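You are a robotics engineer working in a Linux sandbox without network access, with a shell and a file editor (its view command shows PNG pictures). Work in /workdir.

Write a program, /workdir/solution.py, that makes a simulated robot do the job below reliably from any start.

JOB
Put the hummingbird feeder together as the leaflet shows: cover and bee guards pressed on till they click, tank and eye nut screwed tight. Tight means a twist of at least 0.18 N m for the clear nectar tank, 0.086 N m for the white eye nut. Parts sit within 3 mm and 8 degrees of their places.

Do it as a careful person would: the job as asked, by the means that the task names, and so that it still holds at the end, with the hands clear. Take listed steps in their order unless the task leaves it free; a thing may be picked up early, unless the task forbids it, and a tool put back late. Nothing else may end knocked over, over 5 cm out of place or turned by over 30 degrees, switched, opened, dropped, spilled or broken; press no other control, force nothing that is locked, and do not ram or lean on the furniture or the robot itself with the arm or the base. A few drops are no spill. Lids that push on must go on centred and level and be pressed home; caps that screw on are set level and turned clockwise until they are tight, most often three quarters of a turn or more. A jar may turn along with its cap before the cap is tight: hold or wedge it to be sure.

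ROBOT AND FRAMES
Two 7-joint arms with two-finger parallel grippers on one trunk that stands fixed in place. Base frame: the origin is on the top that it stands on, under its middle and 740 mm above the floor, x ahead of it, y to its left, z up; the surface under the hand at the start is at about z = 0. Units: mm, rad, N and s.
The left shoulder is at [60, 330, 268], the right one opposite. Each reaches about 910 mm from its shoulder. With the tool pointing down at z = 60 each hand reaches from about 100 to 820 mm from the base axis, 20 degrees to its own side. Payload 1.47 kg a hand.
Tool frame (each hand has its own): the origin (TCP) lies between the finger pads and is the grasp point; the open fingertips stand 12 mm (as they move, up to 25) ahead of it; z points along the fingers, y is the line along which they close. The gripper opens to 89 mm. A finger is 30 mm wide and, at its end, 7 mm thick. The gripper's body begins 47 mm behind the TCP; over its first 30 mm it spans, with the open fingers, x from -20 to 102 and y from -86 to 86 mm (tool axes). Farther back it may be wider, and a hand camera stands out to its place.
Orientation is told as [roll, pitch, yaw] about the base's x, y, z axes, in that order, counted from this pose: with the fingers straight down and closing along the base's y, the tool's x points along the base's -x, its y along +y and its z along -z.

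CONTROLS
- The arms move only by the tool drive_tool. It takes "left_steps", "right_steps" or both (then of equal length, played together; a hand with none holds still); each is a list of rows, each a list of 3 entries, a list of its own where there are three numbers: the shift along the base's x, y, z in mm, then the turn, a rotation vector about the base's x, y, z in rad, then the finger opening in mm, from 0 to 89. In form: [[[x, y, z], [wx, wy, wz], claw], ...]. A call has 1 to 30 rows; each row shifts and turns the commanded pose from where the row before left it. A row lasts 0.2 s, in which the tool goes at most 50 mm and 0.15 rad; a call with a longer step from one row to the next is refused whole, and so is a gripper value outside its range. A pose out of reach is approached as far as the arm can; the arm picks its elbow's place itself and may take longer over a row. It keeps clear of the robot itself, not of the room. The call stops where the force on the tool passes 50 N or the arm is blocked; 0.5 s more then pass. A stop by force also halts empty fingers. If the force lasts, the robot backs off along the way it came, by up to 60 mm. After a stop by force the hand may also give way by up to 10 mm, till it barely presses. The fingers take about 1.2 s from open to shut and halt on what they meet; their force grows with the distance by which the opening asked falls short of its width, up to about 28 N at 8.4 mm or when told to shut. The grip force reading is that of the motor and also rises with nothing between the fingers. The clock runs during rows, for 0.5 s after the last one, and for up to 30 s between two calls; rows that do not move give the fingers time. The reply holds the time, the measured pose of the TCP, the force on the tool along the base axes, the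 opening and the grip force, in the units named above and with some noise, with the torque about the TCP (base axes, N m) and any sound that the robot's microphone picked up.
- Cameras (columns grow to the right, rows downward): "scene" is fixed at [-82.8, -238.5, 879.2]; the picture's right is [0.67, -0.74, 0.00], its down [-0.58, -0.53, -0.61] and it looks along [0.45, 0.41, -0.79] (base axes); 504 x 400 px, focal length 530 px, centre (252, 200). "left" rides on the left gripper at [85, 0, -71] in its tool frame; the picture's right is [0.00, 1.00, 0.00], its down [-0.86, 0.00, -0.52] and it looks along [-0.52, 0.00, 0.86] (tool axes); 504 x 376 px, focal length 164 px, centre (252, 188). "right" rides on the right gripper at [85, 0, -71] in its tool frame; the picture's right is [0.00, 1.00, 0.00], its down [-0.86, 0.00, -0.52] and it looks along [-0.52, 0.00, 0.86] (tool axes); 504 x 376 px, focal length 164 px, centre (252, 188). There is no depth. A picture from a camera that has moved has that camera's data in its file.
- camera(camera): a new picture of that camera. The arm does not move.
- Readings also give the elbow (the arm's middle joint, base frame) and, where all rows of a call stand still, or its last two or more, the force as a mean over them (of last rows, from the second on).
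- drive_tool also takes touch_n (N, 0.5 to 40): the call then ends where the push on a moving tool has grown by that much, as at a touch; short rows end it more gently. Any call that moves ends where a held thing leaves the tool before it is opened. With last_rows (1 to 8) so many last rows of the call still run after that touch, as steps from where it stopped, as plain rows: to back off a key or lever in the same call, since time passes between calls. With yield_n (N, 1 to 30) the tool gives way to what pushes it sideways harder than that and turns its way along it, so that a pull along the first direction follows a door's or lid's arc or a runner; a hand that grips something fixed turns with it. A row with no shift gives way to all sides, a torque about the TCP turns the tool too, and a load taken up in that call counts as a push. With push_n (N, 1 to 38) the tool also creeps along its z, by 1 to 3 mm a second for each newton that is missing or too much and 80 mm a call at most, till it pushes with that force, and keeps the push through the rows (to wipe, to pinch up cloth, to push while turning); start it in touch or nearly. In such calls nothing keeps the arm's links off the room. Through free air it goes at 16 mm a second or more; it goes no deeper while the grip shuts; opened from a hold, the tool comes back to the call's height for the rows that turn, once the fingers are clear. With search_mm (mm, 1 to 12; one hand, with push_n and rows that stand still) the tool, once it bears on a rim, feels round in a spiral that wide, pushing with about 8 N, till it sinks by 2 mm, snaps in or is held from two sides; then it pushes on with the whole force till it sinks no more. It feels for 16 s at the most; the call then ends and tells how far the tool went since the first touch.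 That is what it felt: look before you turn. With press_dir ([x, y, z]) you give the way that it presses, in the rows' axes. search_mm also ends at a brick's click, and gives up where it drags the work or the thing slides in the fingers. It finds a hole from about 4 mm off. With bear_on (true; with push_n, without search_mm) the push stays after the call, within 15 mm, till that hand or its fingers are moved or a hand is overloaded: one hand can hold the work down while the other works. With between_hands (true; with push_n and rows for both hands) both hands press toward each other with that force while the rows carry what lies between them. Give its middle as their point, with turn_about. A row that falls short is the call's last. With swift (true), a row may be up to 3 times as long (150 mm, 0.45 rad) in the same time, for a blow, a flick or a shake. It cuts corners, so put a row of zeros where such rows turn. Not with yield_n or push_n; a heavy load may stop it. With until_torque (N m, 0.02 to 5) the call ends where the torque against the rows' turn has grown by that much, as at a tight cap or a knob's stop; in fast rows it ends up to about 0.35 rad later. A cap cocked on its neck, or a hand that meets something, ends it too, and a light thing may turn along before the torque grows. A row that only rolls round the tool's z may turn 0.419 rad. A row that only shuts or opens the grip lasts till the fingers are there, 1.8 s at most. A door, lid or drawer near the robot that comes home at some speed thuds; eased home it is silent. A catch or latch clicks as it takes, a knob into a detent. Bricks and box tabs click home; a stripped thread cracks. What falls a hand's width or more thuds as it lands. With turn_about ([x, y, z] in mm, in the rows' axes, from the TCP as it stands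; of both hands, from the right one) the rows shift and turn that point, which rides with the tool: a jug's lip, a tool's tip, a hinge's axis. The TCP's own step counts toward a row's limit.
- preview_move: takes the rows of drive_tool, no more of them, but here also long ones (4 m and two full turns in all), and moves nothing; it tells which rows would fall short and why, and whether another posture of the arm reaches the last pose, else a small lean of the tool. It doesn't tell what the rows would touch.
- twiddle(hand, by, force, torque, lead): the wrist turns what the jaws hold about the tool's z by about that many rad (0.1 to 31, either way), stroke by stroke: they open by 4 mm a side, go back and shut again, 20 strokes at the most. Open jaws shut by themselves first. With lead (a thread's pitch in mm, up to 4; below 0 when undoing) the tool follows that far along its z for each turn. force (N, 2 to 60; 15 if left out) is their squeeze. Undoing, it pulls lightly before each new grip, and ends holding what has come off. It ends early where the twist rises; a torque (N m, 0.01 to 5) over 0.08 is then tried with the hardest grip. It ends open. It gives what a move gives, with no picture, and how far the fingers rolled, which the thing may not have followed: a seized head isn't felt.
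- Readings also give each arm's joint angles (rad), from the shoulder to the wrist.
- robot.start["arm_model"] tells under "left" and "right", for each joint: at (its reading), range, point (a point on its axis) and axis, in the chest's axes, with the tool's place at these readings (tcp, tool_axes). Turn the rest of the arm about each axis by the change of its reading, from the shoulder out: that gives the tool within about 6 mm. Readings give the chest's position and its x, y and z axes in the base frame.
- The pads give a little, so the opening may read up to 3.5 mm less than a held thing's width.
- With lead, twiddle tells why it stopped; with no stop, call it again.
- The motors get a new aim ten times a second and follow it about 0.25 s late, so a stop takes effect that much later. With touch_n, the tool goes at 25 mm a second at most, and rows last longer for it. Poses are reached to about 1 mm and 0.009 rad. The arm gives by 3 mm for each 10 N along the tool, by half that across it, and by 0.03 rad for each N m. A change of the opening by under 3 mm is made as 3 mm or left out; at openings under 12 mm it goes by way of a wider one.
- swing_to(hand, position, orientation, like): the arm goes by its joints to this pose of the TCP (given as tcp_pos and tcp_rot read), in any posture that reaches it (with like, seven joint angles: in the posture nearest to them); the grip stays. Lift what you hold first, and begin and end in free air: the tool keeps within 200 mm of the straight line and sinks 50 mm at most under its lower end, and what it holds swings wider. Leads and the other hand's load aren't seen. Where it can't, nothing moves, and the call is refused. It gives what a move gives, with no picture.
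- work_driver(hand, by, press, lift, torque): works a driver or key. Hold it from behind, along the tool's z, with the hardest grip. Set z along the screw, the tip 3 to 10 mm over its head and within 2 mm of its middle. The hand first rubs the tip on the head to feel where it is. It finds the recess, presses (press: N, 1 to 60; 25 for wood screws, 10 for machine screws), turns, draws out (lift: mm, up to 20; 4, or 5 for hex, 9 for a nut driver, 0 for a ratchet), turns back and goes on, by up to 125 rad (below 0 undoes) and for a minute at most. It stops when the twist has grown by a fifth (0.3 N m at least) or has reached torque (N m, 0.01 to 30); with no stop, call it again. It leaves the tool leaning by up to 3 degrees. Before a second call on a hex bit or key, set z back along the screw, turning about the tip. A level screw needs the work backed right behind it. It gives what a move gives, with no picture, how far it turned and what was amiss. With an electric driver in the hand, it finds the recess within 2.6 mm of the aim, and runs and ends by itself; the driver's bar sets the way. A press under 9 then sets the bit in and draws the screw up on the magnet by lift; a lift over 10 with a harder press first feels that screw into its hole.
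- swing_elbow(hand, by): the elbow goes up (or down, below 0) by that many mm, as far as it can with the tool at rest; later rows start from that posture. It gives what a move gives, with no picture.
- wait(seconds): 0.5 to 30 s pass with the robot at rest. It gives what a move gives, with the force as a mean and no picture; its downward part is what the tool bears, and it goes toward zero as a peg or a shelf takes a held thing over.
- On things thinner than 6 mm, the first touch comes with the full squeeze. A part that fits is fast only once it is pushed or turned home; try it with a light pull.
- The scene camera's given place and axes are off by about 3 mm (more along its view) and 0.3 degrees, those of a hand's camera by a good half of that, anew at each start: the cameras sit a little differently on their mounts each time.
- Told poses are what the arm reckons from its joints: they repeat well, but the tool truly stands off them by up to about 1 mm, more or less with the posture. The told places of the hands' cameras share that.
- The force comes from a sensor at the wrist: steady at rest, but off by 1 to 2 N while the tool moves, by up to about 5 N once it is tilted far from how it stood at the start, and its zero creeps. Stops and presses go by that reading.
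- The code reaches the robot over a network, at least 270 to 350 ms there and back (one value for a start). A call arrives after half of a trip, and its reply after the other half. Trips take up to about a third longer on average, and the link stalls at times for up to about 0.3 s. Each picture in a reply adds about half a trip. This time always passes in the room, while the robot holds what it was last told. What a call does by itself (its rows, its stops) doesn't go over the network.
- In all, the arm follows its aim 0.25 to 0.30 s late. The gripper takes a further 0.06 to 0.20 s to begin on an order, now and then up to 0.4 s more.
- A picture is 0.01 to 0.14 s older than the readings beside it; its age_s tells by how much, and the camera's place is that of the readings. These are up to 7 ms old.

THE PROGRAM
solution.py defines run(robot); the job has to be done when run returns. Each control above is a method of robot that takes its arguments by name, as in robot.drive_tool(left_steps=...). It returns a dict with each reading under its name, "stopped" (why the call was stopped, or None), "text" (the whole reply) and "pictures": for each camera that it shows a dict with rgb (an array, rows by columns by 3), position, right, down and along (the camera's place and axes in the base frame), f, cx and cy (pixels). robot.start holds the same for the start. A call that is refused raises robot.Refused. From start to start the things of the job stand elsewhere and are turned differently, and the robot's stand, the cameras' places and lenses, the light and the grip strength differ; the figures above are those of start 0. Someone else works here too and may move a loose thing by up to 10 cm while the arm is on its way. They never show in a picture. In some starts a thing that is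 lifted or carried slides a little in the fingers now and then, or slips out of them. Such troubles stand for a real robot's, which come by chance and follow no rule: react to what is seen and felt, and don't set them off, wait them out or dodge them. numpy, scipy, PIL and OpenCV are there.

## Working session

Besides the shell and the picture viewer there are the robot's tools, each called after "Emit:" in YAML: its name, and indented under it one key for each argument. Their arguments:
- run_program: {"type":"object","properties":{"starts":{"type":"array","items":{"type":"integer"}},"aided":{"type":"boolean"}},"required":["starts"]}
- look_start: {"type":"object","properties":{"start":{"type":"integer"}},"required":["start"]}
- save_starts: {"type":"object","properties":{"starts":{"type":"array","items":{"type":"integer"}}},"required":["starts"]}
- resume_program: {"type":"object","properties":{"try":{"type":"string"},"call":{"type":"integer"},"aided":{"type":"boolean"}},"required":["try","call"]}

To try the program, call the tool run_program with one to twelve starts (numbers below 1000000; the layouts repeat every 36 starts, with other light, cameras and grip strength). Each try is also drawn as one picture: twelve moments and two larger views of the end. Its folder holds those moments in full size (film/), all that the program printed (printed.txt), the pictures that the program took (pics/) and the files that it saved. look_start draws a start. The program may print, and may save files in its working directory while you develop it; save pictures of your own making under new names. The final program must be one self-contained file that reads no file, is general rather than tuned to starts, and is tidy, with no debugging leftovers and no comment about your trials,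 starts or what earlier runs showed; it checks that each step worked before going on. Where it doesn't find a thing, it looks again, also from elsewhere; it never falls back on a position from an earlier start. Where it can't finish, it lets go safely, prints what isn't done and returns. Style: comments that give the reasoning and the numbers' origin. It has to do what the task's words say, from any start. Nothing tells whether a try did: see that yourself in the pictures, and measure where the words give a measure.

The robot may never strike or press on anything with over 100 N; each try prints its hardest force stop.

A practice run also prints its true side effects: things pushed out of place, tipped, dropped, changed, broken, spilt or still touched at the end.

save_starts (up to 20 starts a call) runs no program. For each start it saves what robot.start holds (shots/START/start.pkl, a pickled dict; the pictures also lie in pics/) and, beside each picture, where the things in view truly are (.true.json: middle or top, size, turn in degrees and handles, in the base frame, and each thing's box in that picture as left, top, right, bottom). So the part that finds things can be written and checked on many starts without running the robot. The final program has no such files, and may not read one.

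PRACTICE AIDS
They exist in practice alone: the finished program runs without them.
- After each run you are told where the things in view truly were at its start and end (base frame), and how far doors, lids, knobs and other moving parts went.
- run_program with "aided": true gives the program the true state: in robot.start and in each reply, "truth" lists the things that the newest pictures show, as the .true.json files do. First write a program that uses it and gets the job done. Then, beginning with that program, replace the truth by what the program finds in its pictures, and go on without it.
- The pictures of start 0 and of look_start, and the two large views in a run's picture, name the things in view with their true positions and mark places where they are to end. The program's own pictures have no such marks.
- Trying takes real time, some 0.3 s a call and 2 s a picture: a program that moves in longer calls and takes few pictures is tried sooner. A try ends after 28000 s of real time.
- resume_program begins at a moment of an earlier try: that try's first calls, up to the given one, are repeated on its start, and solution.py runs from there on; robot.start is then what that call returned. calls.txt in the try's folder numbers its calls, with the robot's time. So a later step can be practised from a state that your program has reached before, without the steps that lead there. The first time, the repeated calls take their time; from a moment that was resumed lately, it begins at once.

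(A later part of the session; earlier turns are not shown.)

View /workdir/v/a.png

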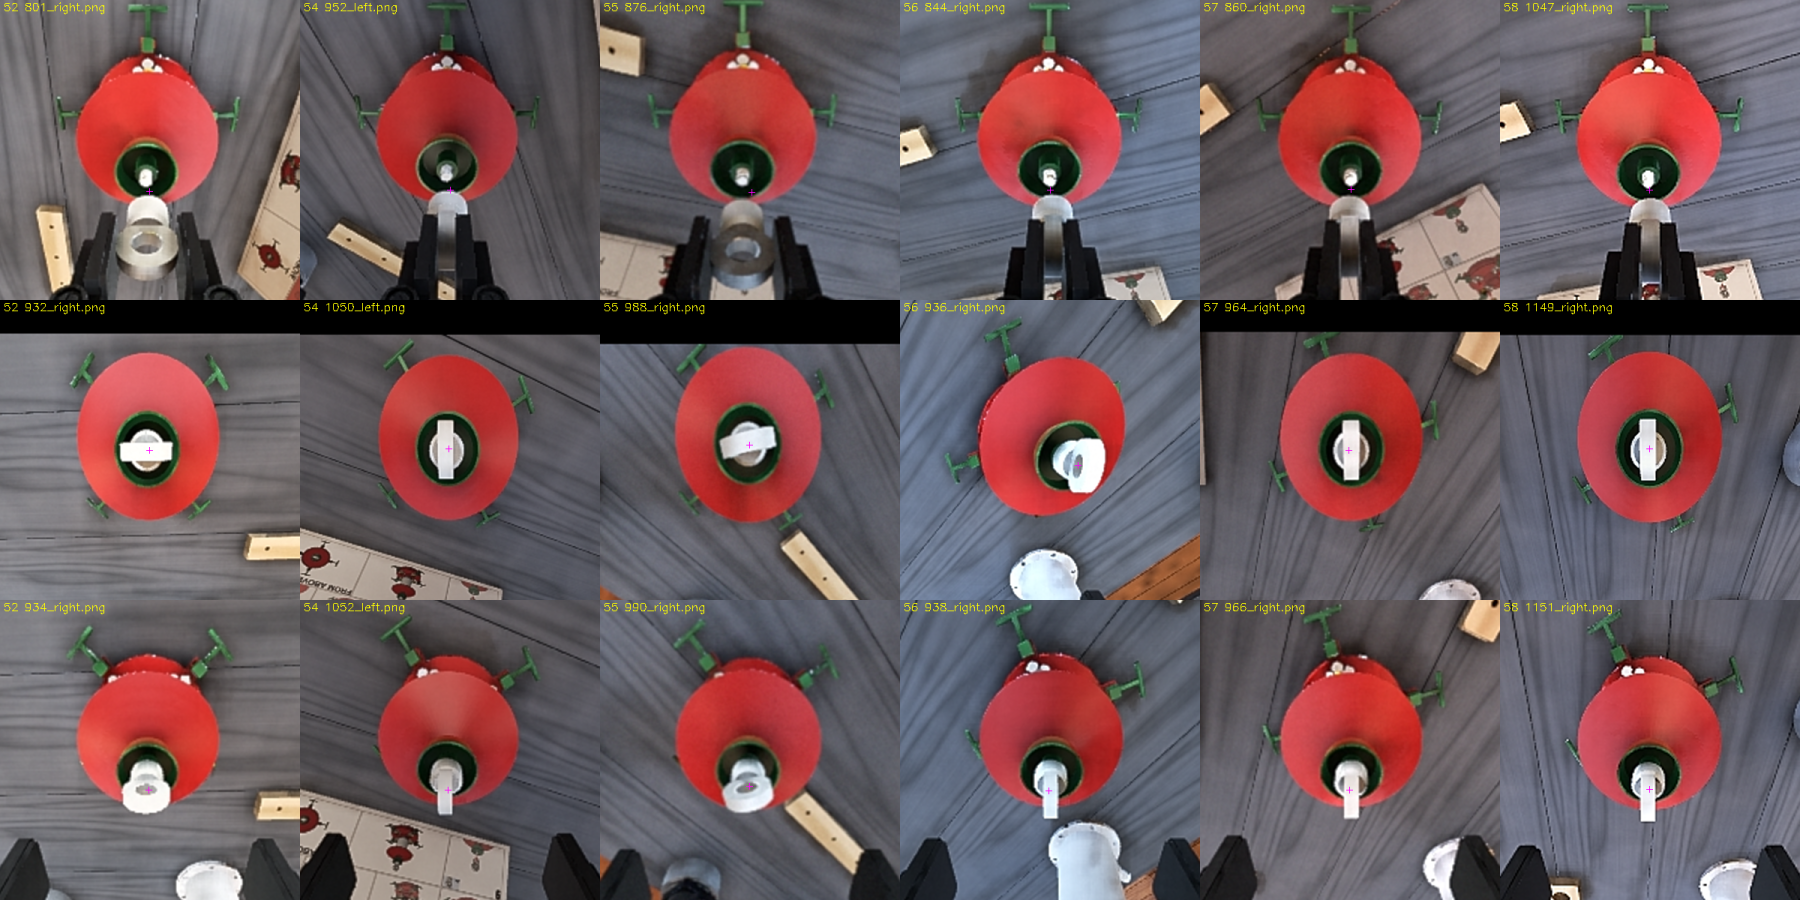

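```bash
cd /workdir; sed -n 140,640p solution.py
```

```text
    return np.array([(x1, y0), (x1, y1), (x0, y1), (x0, y0)], float)


def box(x0, x1, y0, y1, z0, z1):
    return prism(rectangle(x0, x1, y0, y1), z0, z1)


def square_lathe(profile):
    """As lathe, with a square section; the profile holds (half width, z)."""
    return np.array([np.c_[rectangle(-1, 1, -1, 1) * max(r, 0.01), np.full(4, z)]
                     for r, z in profile])


class Mesh:
    """The four-cornered faces of some solids, and the edges between them."""

    def __init__(self, solids):
        quads, ends, sides = [], [], []
        for s in solids:
            ahead, beside = np.roll(s, -1, 0), np.roll(s, -1, 1)
            index = sum(map(len, quads)) + np.arange(s[..., 0].size).reshape(s.shape[:2])
            quads.append(np.stack([s, beside, np.roll(ahead, -1, 1), ahead], 2).reshape(-1, 4, 3))
            # Each edge runs counter-clockwise round the first of its two faces.
            ends += [np.stack(e, 2).reshape(-1, 2, 3) for e in ((s, beside), (ahead, s))]
            sides += [np.stack([index, np.roll(index, 1, k)], 2).reshape(-1, 2) for k in (0, 1)]
        self.quads, ends, sides = (np.concatenate(x) for x in (quads, ends, sides))
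        q = self.quads
        cross = np.cross(q[:, 2] - q[:, 0], q[:, 3] - q[:, 1])
        self.areas = np.linalg.norm(cross, axis=1) / 2
        self.normals = cross / np.maximum(2 * self.areas, 1e-12)[:, None]
        # The hair-thin rings that close a solid at its axis are no edges.
        width = (np.linalg.norm(q[:, 1] - q[:, 0], axis=1)
                 + np.linalg.norm(q[:, 2] - q[:, 3], axis=1))
        self.real = width > 0.3
        keep = self.real[sides].all(1)
        self.ends, self.sides = ends[keep], sides[keep]
        self.sharp = (self.normals[self.sides[:, 0]] * self.normals[self.sides[:, 1]]).sum(1) < 0.5
        self.corners = np.unique(q.reshape(-1, 3).round(2), axis=0)

    def cloud(self, spacing):
        """Points all over the surface, about that far apart."""
        out = []
        for q in self.quads[self.real]:
            nu = 1 + math.ceil(max(norm(q[1] - q[0]), norm(q[2] - q[3])) / spacing)
            nv = 1 + math.ceil(max(norm(q[3] - q[0]), norm(q[2] - q[1])) / spacing)
            u, v = np.linspace(0, 1, nu)[:, None, None], np.linspace(0, 1, nv)[None, :, None]
            out.append(((q[0] * (1 - u) + q[1] * u) * (1 - v)
                        + (q[3] * (1 - u) + q[2] * u) * v).reshape(-1, 3))
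        out = np.concatenate(out)
        return out[np.unique(np.round(out / spacing), axis=0, return_index=True)[1]]

    def depth(self, eye, rays):
        """For each ray from the eye, the multiple of it that meets the mesh first (inf: none)."""
        q = self.quads - eye
        reach = (self.normals * q[:, 0]).sum(1)
        front = (reach < 0) & self.real
        q, reach = q[front], reach[front]
        if not len(q) or not len(rays):
            return np.full(len(rays), np.inf)
        walls = np.cross(q, np.roll(q, -1, 1)).astype(np.float32)
        r32 = rays.astype(np.float32)
        inside = r32 @ walls[:, 0].T <= 0
        for k in (1, 2, 3):
            inside &= r32 @ walls[:, k].T <= 0
        i, j = np.nonzero(inside)
        t = reach[j] / np.minimum((rays[i] * self.normals[front][j]).sum(1), -1e-9)
        out = np.full(len(rays), np.inf)
        np.minimum.at(out, i, t)
        return out


# ======================================================================================
# The parts. Their dimensions come from fitting these shapes to close-up pictures.
# A part's z axis points up as it sits in the finished feeder.
# ======================================================================================

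class Kind:
    """One kind of thing: its shape, how it can lie and where it can be gripped.

    fold: the order of its symmetry about z (0: round). lies: for each way it can lie, the
    direction in it that then points down; the first is the one it is best fitted from. grips:
    (middle, closing axis, width, how far the face reaches beyond its middle, cost), without their
    symmetric twins. creases: whether its inner edges are crisp enough to be measured. glare: the
    width of a shiny floor in it, which mirrors the room instead of showing its colour. bore: the
    radius of a hole in its underside that looks dark.
    """

    def __init__(self, name, colour, solids, fold, weight_at, lies, grips=(), count=1,
                 creases=True, glare=0.0, bore=0.0):
        self.name, self.colour, self.fold, self.count = name, colour, fold, count
        self.solids, self.mesh, self.creases, self.glare = solids, Mesh(solids), creases, glare
        self.weight_at, self.bore = np.array(weight_at, float), bore
        corners = self.mesh.corners
        self.hull = corners[ConvexHull(corners).vertices]
        self.middle = (corners.min(0) + corners.max(0)) / 2
        if fold != 1:
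            self.middle[:2] = 0
        self.radius = float(np.linalg.norm(corners - self.middle, axis=1).max())
        self.cell = self.radius / (12 if self.radius < 40 else 22)      # of its outline templates
        self.fine = self.mesh.cloud(0.7 * self.cell)
        self.cloud = self.mesh.cloud(max(2.0, self.radius / 22))        # for collision checks
        self.lies = [unit(d) for d in lies]
        self.grips, self.falls = grips, {}
        self.box = np.c_[corners.min(0), corners.max(0)].reshape(1, 6)

    def settle(self, d):
        """Set down with direction d lowest, it topples till its weight can sink no further."""
        d, step = unit(d), 0.04
        arms = self.hull - self.weight_at
        ring = np.arange(36) * PI / 18
        while step > 1e-3:
            u = unit(np.cross(d, EY if abs(d[1]) < 0.9 else EX))
            near = d * math.cos(step) + math.sin(step) * (np.outer(np.cos(ring), u)
                                                          + np.outer(np.sin(ring), np.cross(d, u)))
            heights = (arms @ near.T).max(0)
            if heights.min() < (arms @ d).max() - 1e-3:
                d = near[heights.argmin()]
            else:
                step /= 2
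        return d

    def falls_to(self, d):
        """The index of the way of lying that it topples into from there (None: another)."""
        key = tuple(np.round(d, 2))
        if key not in self.falls:
            lie, off = self.lie_of(self.lying(self.settle(d), 0, (0, 0)))
            self.falls[key] = lie if off < 10 * DEG else None
        return self.falls[key]

    def lying(self, d, yaw, xy):
        """Its pose on the table with direction d pointing down and its middle over xy."""
        R = rot(EZ * yaw) @ rot(align(d, -EZ))
        return pose(np.r_[np.asarray(xy)[:2] - (R @ self.middle)[:2], (self.hull @ d).max()], R)

    def spins(self, steps):
        """The turns about its own z that leave it looking the same."""
        n = self.fold or steps
        return [spin(EZ, 2 * PI * k / n) for k in range(n)]

    def turn_between(self, X, Y):
        """The angle by which two of its poses differ to the eye."""
        if self.fold == 0:
            return angle_between(X[:3, 2], Y[:3, 2])
        return min(norm(rotvec(inv(X) @ Y @ S)) for S in self.spins(1))

    def lie_of(self, X):
        """The index of the way of lying nearest to pose X, and the angle to it."""
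        d = -X[2, :3]
        if self.fold == 0:
            errors = [abs(angle_between(d, EZ) - angle_between(e, EZ)) for e in self.lies]
        else:
            errors = [min(angle_between(d, S[:3, :3] @ e) for S in self.spins(1))
                      for e in self.lies]
        return int(np.argmin(errors)), min(errors)


def fourfold(*solids):
    return [apply(spin(EZ, k * PI / 2), s) for k in range(4) for s in solids]


def holed(outer, inner, z0, z1):
    return np.array([np.c_[ring, np.full(len(ring), z)]
                     for ring, z in ((inner, z0), (outer, z0), (outer, z1), (inner, z1))])


def petal():
    a = np.arange(12) * PI / 6
    return prism(np.c_[11.8 + 5.4 * np.cos(a), 6.1 * np.sin(a)], 7.8, 10.4)


def holder_block():
    ring = np.array([level(PI / 4 + k * PI / 8)[:2] for k in range(16)])
    return holed(34 * ring / np.abs(ring).max(1)[:, None], 17 * ring, 0, 22)


DECK, COLLAR_TOP, TUBE_TOP = 12.0, 30.0, 31.0       # heights on the cover
TUBE_AT, SOCKET_AT = 46.0, 75.0                     # radii on the cover
COVER_SEAT = 16.0                                   # the cover's height once it has clicked
TANK_TOP, STEM_TOP = 122.0, 170.0                   # heights on the tank, from its mouth
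UPRIGHT, UPTURNED, ON_SIDE = (0, 0, -1), (0, 0, 1), (1, 0, 0)

BASIN = Kind("basin", "red",
             [lathe([(0, 0), (59, 0), (61.4, 24), (59.2, 24), (56.8, 2.5), (0, 2.5)], 48)],
             0, (0, 0, 7), [UPRIGHT], [((0, 60, 20), EY, 4.0, 0, 0)])
COVER = Kind("cover", "red",
             [lathe([(0, 0), (65.6, 0), (65.6, DECK), (21, DECK), (21, COLLAR_TOP),
                     (17.1, COLLAR_TOP), (17.1, DECK), (0, DECK)], 48)]
             + fourfold(holed(rectangle(62, 83, -8, 8),
                              rectangle(SOCKET_AT - 3.6, SOCKET_AT + 3.6, -3.6, 3.6),
                              0, DECK + 0.1),
                        lathe([(0, 9), (4.2, 9), (4.2, 28.5), (1.7, TUBE_TOP), (0, TUBE_TOP)], 12)
                        + TUBE_AT * EX),
             4, (0, 0, 11), [UPRIGHT],
             [((0, 0, 24), level(k * PI / 8), 42.0, 0, 0) for k in range(4)])
# The cover clicked onto the basin, in the cover's frame.
BOWL = Kind("covered basin", "red", COVER.solids + [BASIN.solids[0] - COVER_SEAT * EZ],
            4, (0, 0, 0), [UPRIGHT], COVER.grips)
PERCH = Kind("perch", "green",
             [box(-6.3, 6.3, -6.3, 6.3, 0, 13.6),
              square_lathe([(0, -11.6), (2.4, -11.6), (3.2, -10.8), (3.2, 1), (0, 1)]),
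              box(5, 33, -2.45, 2.45, 0.3, 4.2),
              apply(pose((33, 0, 2.4), rot(EX * PI / 2)),
                    lathe([(0, -20), (2.6, -20), (2.6, 20), (0, 20)], 12))],
             1, (8.4, 0, 4),
             [(0.355, 0, -0.935), (0.3, 0, 0.954), (-0.35, 0.937, 0), (-0.35, -0.937, 0),
              (-0.32, 0.885, -0.34), (-0.32, -0.885, -0.34)],
             [((0, 0, 7.5), EY, 13.0, 3, 0), ((0, 0, 10), EX, 13.0, 2, 0.6),
              ((33, 14, 2.4), EX, 5.2, 0, 1.0), ((33, -14, 2.4), EX, 5.2, 0, 1.0)],
             count=4, creases=False)
# Five petals: one pad bears on a petal's tip, the other on the two petals opposite.
FLOWER = Kind("flower", "white",
              [lathe([(4.7, 0), (8.1, 0), (8.1, 11.2), (4.7, 11.2)], 20)]
              + [apply(spin(EZ, k * 2 * PI / 5), petal()) for k in range(5)],
              5, (0, 0, 7.0), [UPRIGHT, UPTURNED],
              [((1, 0, 9), EX, 32.4, 0, 0), ((0, 0, 2), EX, 16.2, 1, 0.5),
               ((1, -3, 9), level(18 * DEG), 33.4, 0, 1.5)], count=4)
GUARD = Kind("bee guard", "yellow",
             [lathe([(0, 0), (7.9, 0), (7.9, 10.7), (6.3, 10.8), (5.3, 13.5), (1.5, 15.6),
                     (0, 15.6)], 20)],
             0, (0, 0, 6), [UPRIGHT, ON_SIDE, UPTURNED],
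             [((0, 0, 7), EY, 16.0, 1, 0), ((0, 0, 10), EY, 16.0, 1, 1.0)],
             count=4, creases=False, bore=4.6)
TANK = Kind("tank", "white",
            [lathe([(0, 0), (15.8, 0), (15.8, 21.6), (26.8, 35.5), (26.8, 110), (25.2, 116),
                    (20.8, 120.4), (14.8, TANK_TOP), (4, TANK_TOP), (4, STEM_TOP - 1.5),
                    (2.5, STEM_TOP), (0, STEM_TOP)], 32)],
            0, (0, 0, 70), [UPRIGHT, ON_SIDE],
            [((0, 0, z), EY, 54.0, 0, abs(z - 70) / 100) for z in (70, 90, 108)], creases=False)
HAT = Kind("rain hat", "red",
           [lathe([(4.1, 14), (12, 14), (59, 0), (61.8, 0), (61.8, 2), (12, 17.1), (12, 30),
                   (4.1, 30)], 48)],
           0, (0, 0, 10), [UPRIGHT], [((0, 0, 27), EY, 24.0, 0, 0)])
MOAT = Kind("ant moat", "green",
            [lathe([(4.25, 0), (20, 0), (23, 20), (21.2, 20), (18.5, 2.5), (8, 2.5), (8, 22),
                    (4.25, 22)], 32)],
            0, (0, 0, 8), [UPRIGHT, UPTURNED, (0.99, 0, -0.15)],
            [((0, 0, 18), EY, 46.0, 0, 0), ((0, 0, 6), EY, 43.0, 0, 1.0)],
            glare=14.0)
NUT = Kind("eye nut", "white",
           [lathe([(3.9, 0), (11.1, 0), (11.1, 14.3), (8.7, 16.3), (0, 16.3), (0, 10),
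                   (3.9, 10)], 24),
            apply(pose((0, 0, 28), rot(EX * PI / 2)),
                  lathe([(6.9, -4.1), (14.7, -4.1), (14.7, 4.1), (6.9, 4.1)], 24))],
           2, (0, 0, 17), [UPRIGHT, (0, 0.974, 0.225), (0.992, 0, -0.128)],
           [((0, 0, 36), EY, 8.2, 0, 0), ((0, 0, 28), EX, 29.4, 0.5, 0.3),
            ((0, 0, 7), EX, 22.2, 2, 0)])
PARTS = [BASIN, COVER, PERCH, FLOWER, GUARD, TANK, HAT, MOAT, NUT]

# The wooden holders and the leaflet are only in the way.
BLOCK = Kind("wooden block", "wood", [holder_block()], 4, (0, 0, 10), [UPRIGHT])
BAR = Kind("wooden bar", "wood", [box(-135, 135, -20, 20, 0, 18)], 2, (0, 0, 9), [UPRIGHT])
KINDS = PARTS + [BLOCK, BAR]
# An A3 sheet leaning back by 30 degrees; x points from its foot to its back.
LEAFLET_FACE = pose((0, 0, 4), rot(EY * 30 * DEG))
LEAFLET = Kind("leaflet", "paper", [apply(LEAFLET_FACE, box(0, 3, -210, 210, 0, 298))],
               1, (75, 0, 130), [], creases=False)


class Thing:
    """One thing on the table. seat: its pose on the cover, once it has been fitted."""

    def __init__(self, kind, X):
        self.kind, self.X, self.seat = kind, X, None
        self.rating, self.range = 0.0, np.inf
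        self.moved = False      # whether the robot has put it where it lies

    @property
    def middle(self):
        return apply(self.X, self.kind.middle)


# ======================================================================================
# The shapes of the hand and the arm
# ======================================================================================

HANDS = ("left", "right")


def other(hand):
    return HANDS[1 - HANDS.index(hand)]


def tip_z(opening):
    """How far the fingertips stand ahead of the TCP: each swings on a 55 mm parallel link."""
    return 12 + math.sqrt(55 ** 2 - (35.5 - (89 - opening) / 2) ** 2) - 42


# Boxes (x0, x1, y0, y1, z0, z1) measured with the other hand's camera. In the tool frame: the
# palm, the body, the wrist, the cable box, the camera and its stalk.
HAND_BOXES = np.array([(-27, 31, -51, 51, -80, -47), (-37, 37, -51, 51, -150, -80),
                       (-42, 42, -42, 42, -290, -150), (-60, -30, -18, 18, -122, -78),
                       (72, 108, -15, 15, -98, -62), (30, 80, -8, 8, -128, -82)], float)
# From a pad's face and tip: the tip, the pad and the two parts of the linkage.
FINGER_BOXES = np.array([(-15, 15, 0, 7, -10, 0), (-15, 15, 0, 13, -44, -10),
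                         (-15, 15, 0, 28, -56, -40), (-9, 9, 0, 51, -100, -52)], float)


def finger_boxes(opening, shut_to=None):
    """The boxes of both fingers; with shut_to, all that they sweep while they shut that far."""
    inner = opening if shut_to is None else shut_to
    tips = [tip_z(o) for o in np.linspace(inner, opening, 4)]
    one = FINGER_BOXES + (0, 0, inner / 2, opening / 2, min(tips), max(tips))
    return np.r_[one, one[:, [0, 1, 3, 2, 4, 5]] * (1, 1, -1, -1, 1, 1)]


def hand_boxes(opening, shut_to=None):
    return np.r_[finger_boxes(opening, shut_to), HAND_BOXES]


def box_corners(boxes):
    return np.concatenate([boxes[:, c] for c in itertools.product((0, 1), (2, 3), (4, 5))])


def box_distances(boxes, points):
    """The distance of each point (columns) from each box (rows); below 0 inside it."""
    p, b = points.T.astype(np.float32), boxes.astype(np.float32)[..., None]
    x, y, z = (np.maximum(b[:, 2 * k] - p[k], p[k] - b[:, 2 * k + 1]) for k in range(3))
    inside = np.minimum(np.maximum(np.maximum(x, y), z), 0)
    return np.sqrt(np.maximum(x, 0) ** 2 + np.maximum(y, 0) ** 2 + np.maximum(z, 0) ** 2) + inside


def segment_distances(a, b, points):
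    t = np.clip((points - a) @ (b - a) / max(float((b - a) @ (b - a)), 1e-9), 0, 1)
    return np.linalg.norm(points - a - t[:, None] * (b - a), axis=1)


def about_y(a):
    c, s, o = np.cos(a), np.sin(a), np.zeros_like(a)
    return np.stack([c, o, s, o, o + 1, o, -s, o, c], -1).reshape(np.shape(a) + (3, 3))


def about_z(a):
    c, s, o = np.cos(a), np.sin(a), np.zeros_like(a)
    return np.stack([c, -s, o, s, c, o, o, o, o + 1], -1).reshape(np.shape(a) + (3, 3))


def mirrored(*balls):
    return np.array([(x, side * y, z, r) for x, y, z, r in balls
                     for side in (1, -1)[:1 + (y > 0)]], float)


def placed(T, balls):
    return np.c_[apply(T, balls[:, :3]), balls[:, 3]]


# The links as balls (x, y, z, radius) in their own frames: foot, shoulder, upper arm, forearm,
# wrist, hand and open fingers. They are fitted to where preview_move says that the robot would
# meet itself, which they foretell within 8 mm.
LINKS = [mirrored((0, 0, 0, 72), (13, 0, 68, 65), (7, 0, 140, 59), (-70, 0, 35, 40)),
         mirrored((0, 0, -74, 64), (21, 0, 0, 47), (-7, 83, 3, 53)),
         mirrored((-30, 52, 86, 68), (-11, 0, 161, 72), (20, 0, 230, 58), (52, 30, 293, 60)),
         mirrored((-60, 0, 50, 58), (-77, 0, 110, 50), (-77, 0, 170, 45), (-78, 15, 215, 38),
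                  (-83, 38, 258, 38), (-78, 25, 300, 36), (-78, 40, 341, 39)),
         mirrored((15, 19, 5, 52), (-40, 40, 0, 40)),
         mirrored((0, 0, -116, 51), (92, 0, -83, 21), (-27, 0, -90, 36), (0, 0, -172, 45),
                  (0, 0, -228, 38)),
         mirrored((0, 44, -3, 23), (0, 72, -64, 16))]
LINK_OF = np.repeat(np.arange(len(LINKS)), [len(balls) for balls in LINKS])
# Which of them can meet: the foot, the shoulder and the upper arm, any link past their next.
CAN_MEET = (LINK_OF <= 2) & (LINK_OF[:, None] >= LINK_OF + 2) & (LINK_OF[:, None] <= 5)
# The robot keeps its fingers out of a drum round each arm's foot; they may reach in under it.
FOOT = Kind("arm's foot", None,
            [lathe([(0, 0), (66, 0), (66, 33), (83, 33), (83, 105), (0, 105)], 48)],
            0, (0, 0, 0), [])
# The stand of the overhead camera between the arms.
MAST = np.r_[[(3, 0, 27, 44), (-18, 0, 45, 41), (-7, 0, 87, 30)],
             np.linspace((-13, 0, 125, 21), (-84, 0, 450, 24), 12),
             np.linspace((-88, 0, 480, 31), (-110, 0, 750, 35), 7)]
CAMERA = np.array([85.0, 0, -71])       # in the tool's frame


def with_cables(balls):
    """An arm's balls, widened to take in all that shows of it in a picture."""
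    return balls + np.outer(LINK_OF > 0, (0, 0, 0, 16))


def ball_gaps(a, b):
    return np.linalg.norm(a[:, None, :3] - b[:, :3], axis=2) - a[:, None, 3] - b[:, 3]


class Arm:
    """The kinematics of one arm. With all joints at 0 it points straight up; joints 1, 3, 5
    and 7 then turn about z and the others about y. The links are those of arm_model."""

    UPPER = np.array([52.5, 0, 293.0])      # shoulder to elbow
    FORE = np.array([-77.5, 0, 342.5])      # elbow to wrist
    HAND = np.array([-76.0, 0, 246.8])      # wrist to TCP

    def __init__(self, start, hand):
        model = start["arm_model"][hand]
        self.shoulder = np.array(start["chest position"]) + model["point"][0]
        self.limits = np.array(model["range"])
        mirror = np.sign(model["axis"][0][2])       # the left arm's joints count the other way
        self.signs = np.array([mirror, 1, mirror, 1, mirror, 1, mirror])
        self.side = np.sign(self.shoulder[1])

    def frames(self, q):
        """The poses of the LINKS at the joint readings q."""
        q = np.asarray(q, float) * self.signs
        R1 = about_z(q[0])
        R3 = R1 @ about_y(q[1]) @ about_z(q[2])
        R4 = R3 @ about_y(q[3])
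        R6 = R4 @ about_z(q[4]) @ about_y(q[5])
        elbow = self.shoulder + R3 @ self.UPPER
        wrist = elbow + R4 @ self.FORE
        tool = pose(wrist + R6 @ self.HAND, R6 @ about_z(q[6] + PI))
        return [pose(self.shoulder * (1, 1, 0)), pose(self.shoulder, R1), pose(self.shoulder, R3),
                pose(elbow, R4), pose(wrist, R6), tool, tool]

    def balls(self, q):
        return np.concatenate([placed(T, balls) for T, balls in zip(self.frames(q), LINKS)])

    def postures(self, T):
        """All postures that reach T, the last joint taken in steps of 3 degrees.

        That joint fixes the wrist's place, its distance fixes the elbow's bend, and the forearm
        must be square to the sixth axis. Gives joint readings, elbows and wrists."""
        q7 = np.tile(np.arange(-PI, PI, 3 * DEG), 2)
        branch = np.repeat([1.0, -1.0], len(q7) // 2)
        R6 = T[:3, :3] @ about_z(-q7 - PI)
        wrist = T[:3, 3] - R6 @ self.HAND
        d = wrist - self.shoulder
        span = np.linalg.norm(d, axis=1)
        d /= span[:, None]
        a, b = norm(self.UPPER), norm(self.FORE)
        bend = (span ** 2 - a * a - b * b) / (2 * a * b)
        q4 = (math.atan2(*self.UPPER[::2]) - math.atan2(*self.FORE[::2])
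              + np.arccos(np.clip(bend, -1, 1)))
        in_plane = self.UPPER + about_y(q4) @ self.FORE
        lean = np.arctan2(in_plane[:, 0], in_plane[:, 2])
        y6 = R6[:, :, 1]
        along = (d * y6).sum(1)
        e1 = y6 - along[:, None] * d
        size = np.maximum(np.linalg.norm(e1, axis=1), 1e-9)
        e1 /= size[:, None]
        k = -along / size / np.tan(q4 - lean)
        ok = (np.abs(bend) < 1) & (np.abs(k) < 1)
        across = branch * np.sqrt(np.maximum(1 - k * k, 0))
        u = k[:, None] * e1 + across[:, None] * np.cross(d, e1)
        y3, z3 = np.cross(d, u), np.cos(lean)[:, None] * d - np.sin(lean)[:, None] * u
        y3, z3, R6, q4, q7, wrist = (x[ok] for x in (y3, z3, R6, q4, q7, wrist))
        R3 = np.stack([np.cross(y3, z3), y3, z3], 2)
        rest = np.swapaxes(R3 @ about_y(q4), 1, 2) @ R6
        q = np.stack([np.arctan2(z3[:, 1], z3[:, 0]), np.arccos(np.clip(z3[:, 2], -1, 1)),
                      np.arctan2(R3[:, 2, 1], -R3[:, 2, 0]), q4,
                      np.arctan2(-rest[:, 0, 1], rest[:, 1, 1]),
                      np.arctan2(-rest[:, 2, 0], rest[:, 2, 2]), q7], 1)
        twin = q * (1, -1, 1, 1, 1, 1, 1) + (PI, 0, PI, 0, 0, 0, 0)      # the shoulder's other way
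        q = np.r_[q, twin]
        q[:, [0, 2]] = wrap(q[:, [0, 2]])
        q *= self.signs
        ok = ((q > self.limits[:, 0] + 0.01) & (q < self.limits[:, 1] - 0.01))[:, :6].all(1)
        elbow = self.shoulder + R3 @ self.UPPER
        return q[ok], np.r_[elbow, elbow][ok], np.r_[wrist, wrist][ok]

    def swivel(self, elbow, wrist):
        """How far the elbow is swung out of the upright plane through shoulder and wrist."""
        d, v = wrist - self.shoulder, elbow - self.shoulder
        side = np.cross(d, EZ)
        up = np.cross(side, d) / np.linalg.norm(d, axis=-1, keepdims=True)
        return np.abs(np.arctan2((v * side).sum(-1), (v * up).sum(-1)))

    def is_up(self, q, within):
        """Whether it is in one of the postures that posture() gives, but for so much swivel."""
        elbow, wrist = (T[:3, 3] for T in self.frames(q)[3:5])
        return self.swivel(elbow, wrist) < within and max(abs(q[2]), abs(q[4])) < 1.9

    def posture(self, T):
        """The elbow-up posture that reaches T with room left in all joints, or None.

        The arm moves its joints as little as it can, so it stays in this family of postures,
        in which its links are well above the hand."""
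        q, elbow, wrist = self.postures(T)
        swivel = self.swivel(elbow, wrist)
        ok = ((swivel < 15 * DEG) & (np.abs(q[:, 2]) < PI / 2) & (q[:, 3] > 0.75) & (q[:, 3] < 3.06)
              & (np.abs(q[:, 4]) < 1.5))
        if not ok.any():
            return None
        q = q[ok][np.hypot(swivel[ok], 0.25 * q[ok, 4]).argmin()]
        return q if abs(q[6]) < 2.9 else None

    def polar(self, T, q=None):
        """T as seen from the shoulder: azimuth, radius, height, roll (0: the camera outward) and
        lean (2). The roll is wound as the last joint is in posture q."""
        p = T[:3, 3] - self.shoulder
        R = rot(-EZ * heading(p)) @ T[:3, :3]
        lean = align(-EZ, R[:, 2])
        wound = 0.0 if q is None else -self.signs[6] * q[6]
        roll = wound + wrap(heading(rot(-lean) @ R[:, 0]) - wound)
        return np.array([heading(p), norm(p[:2]), T[2, 3], roll, lean[0], lean[1]])

    def pose_at(self, azimuth, radius, z, roll=0.0, lean_x=0.0, lean_y=0.0):
        return pose(self.shoulder * (1, 1, 0) + radius * level(azimuth) + z * EZ,
                    rot(EZ * azimuth) @ rot((lean_x, lean_y, 0)) @ down(roll + PI))


# ======================================================================================
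# Seeing. Things are found by their colour and outline and then measured by fitting their
# model's edges to the pictures.
# ======================================================================================
```

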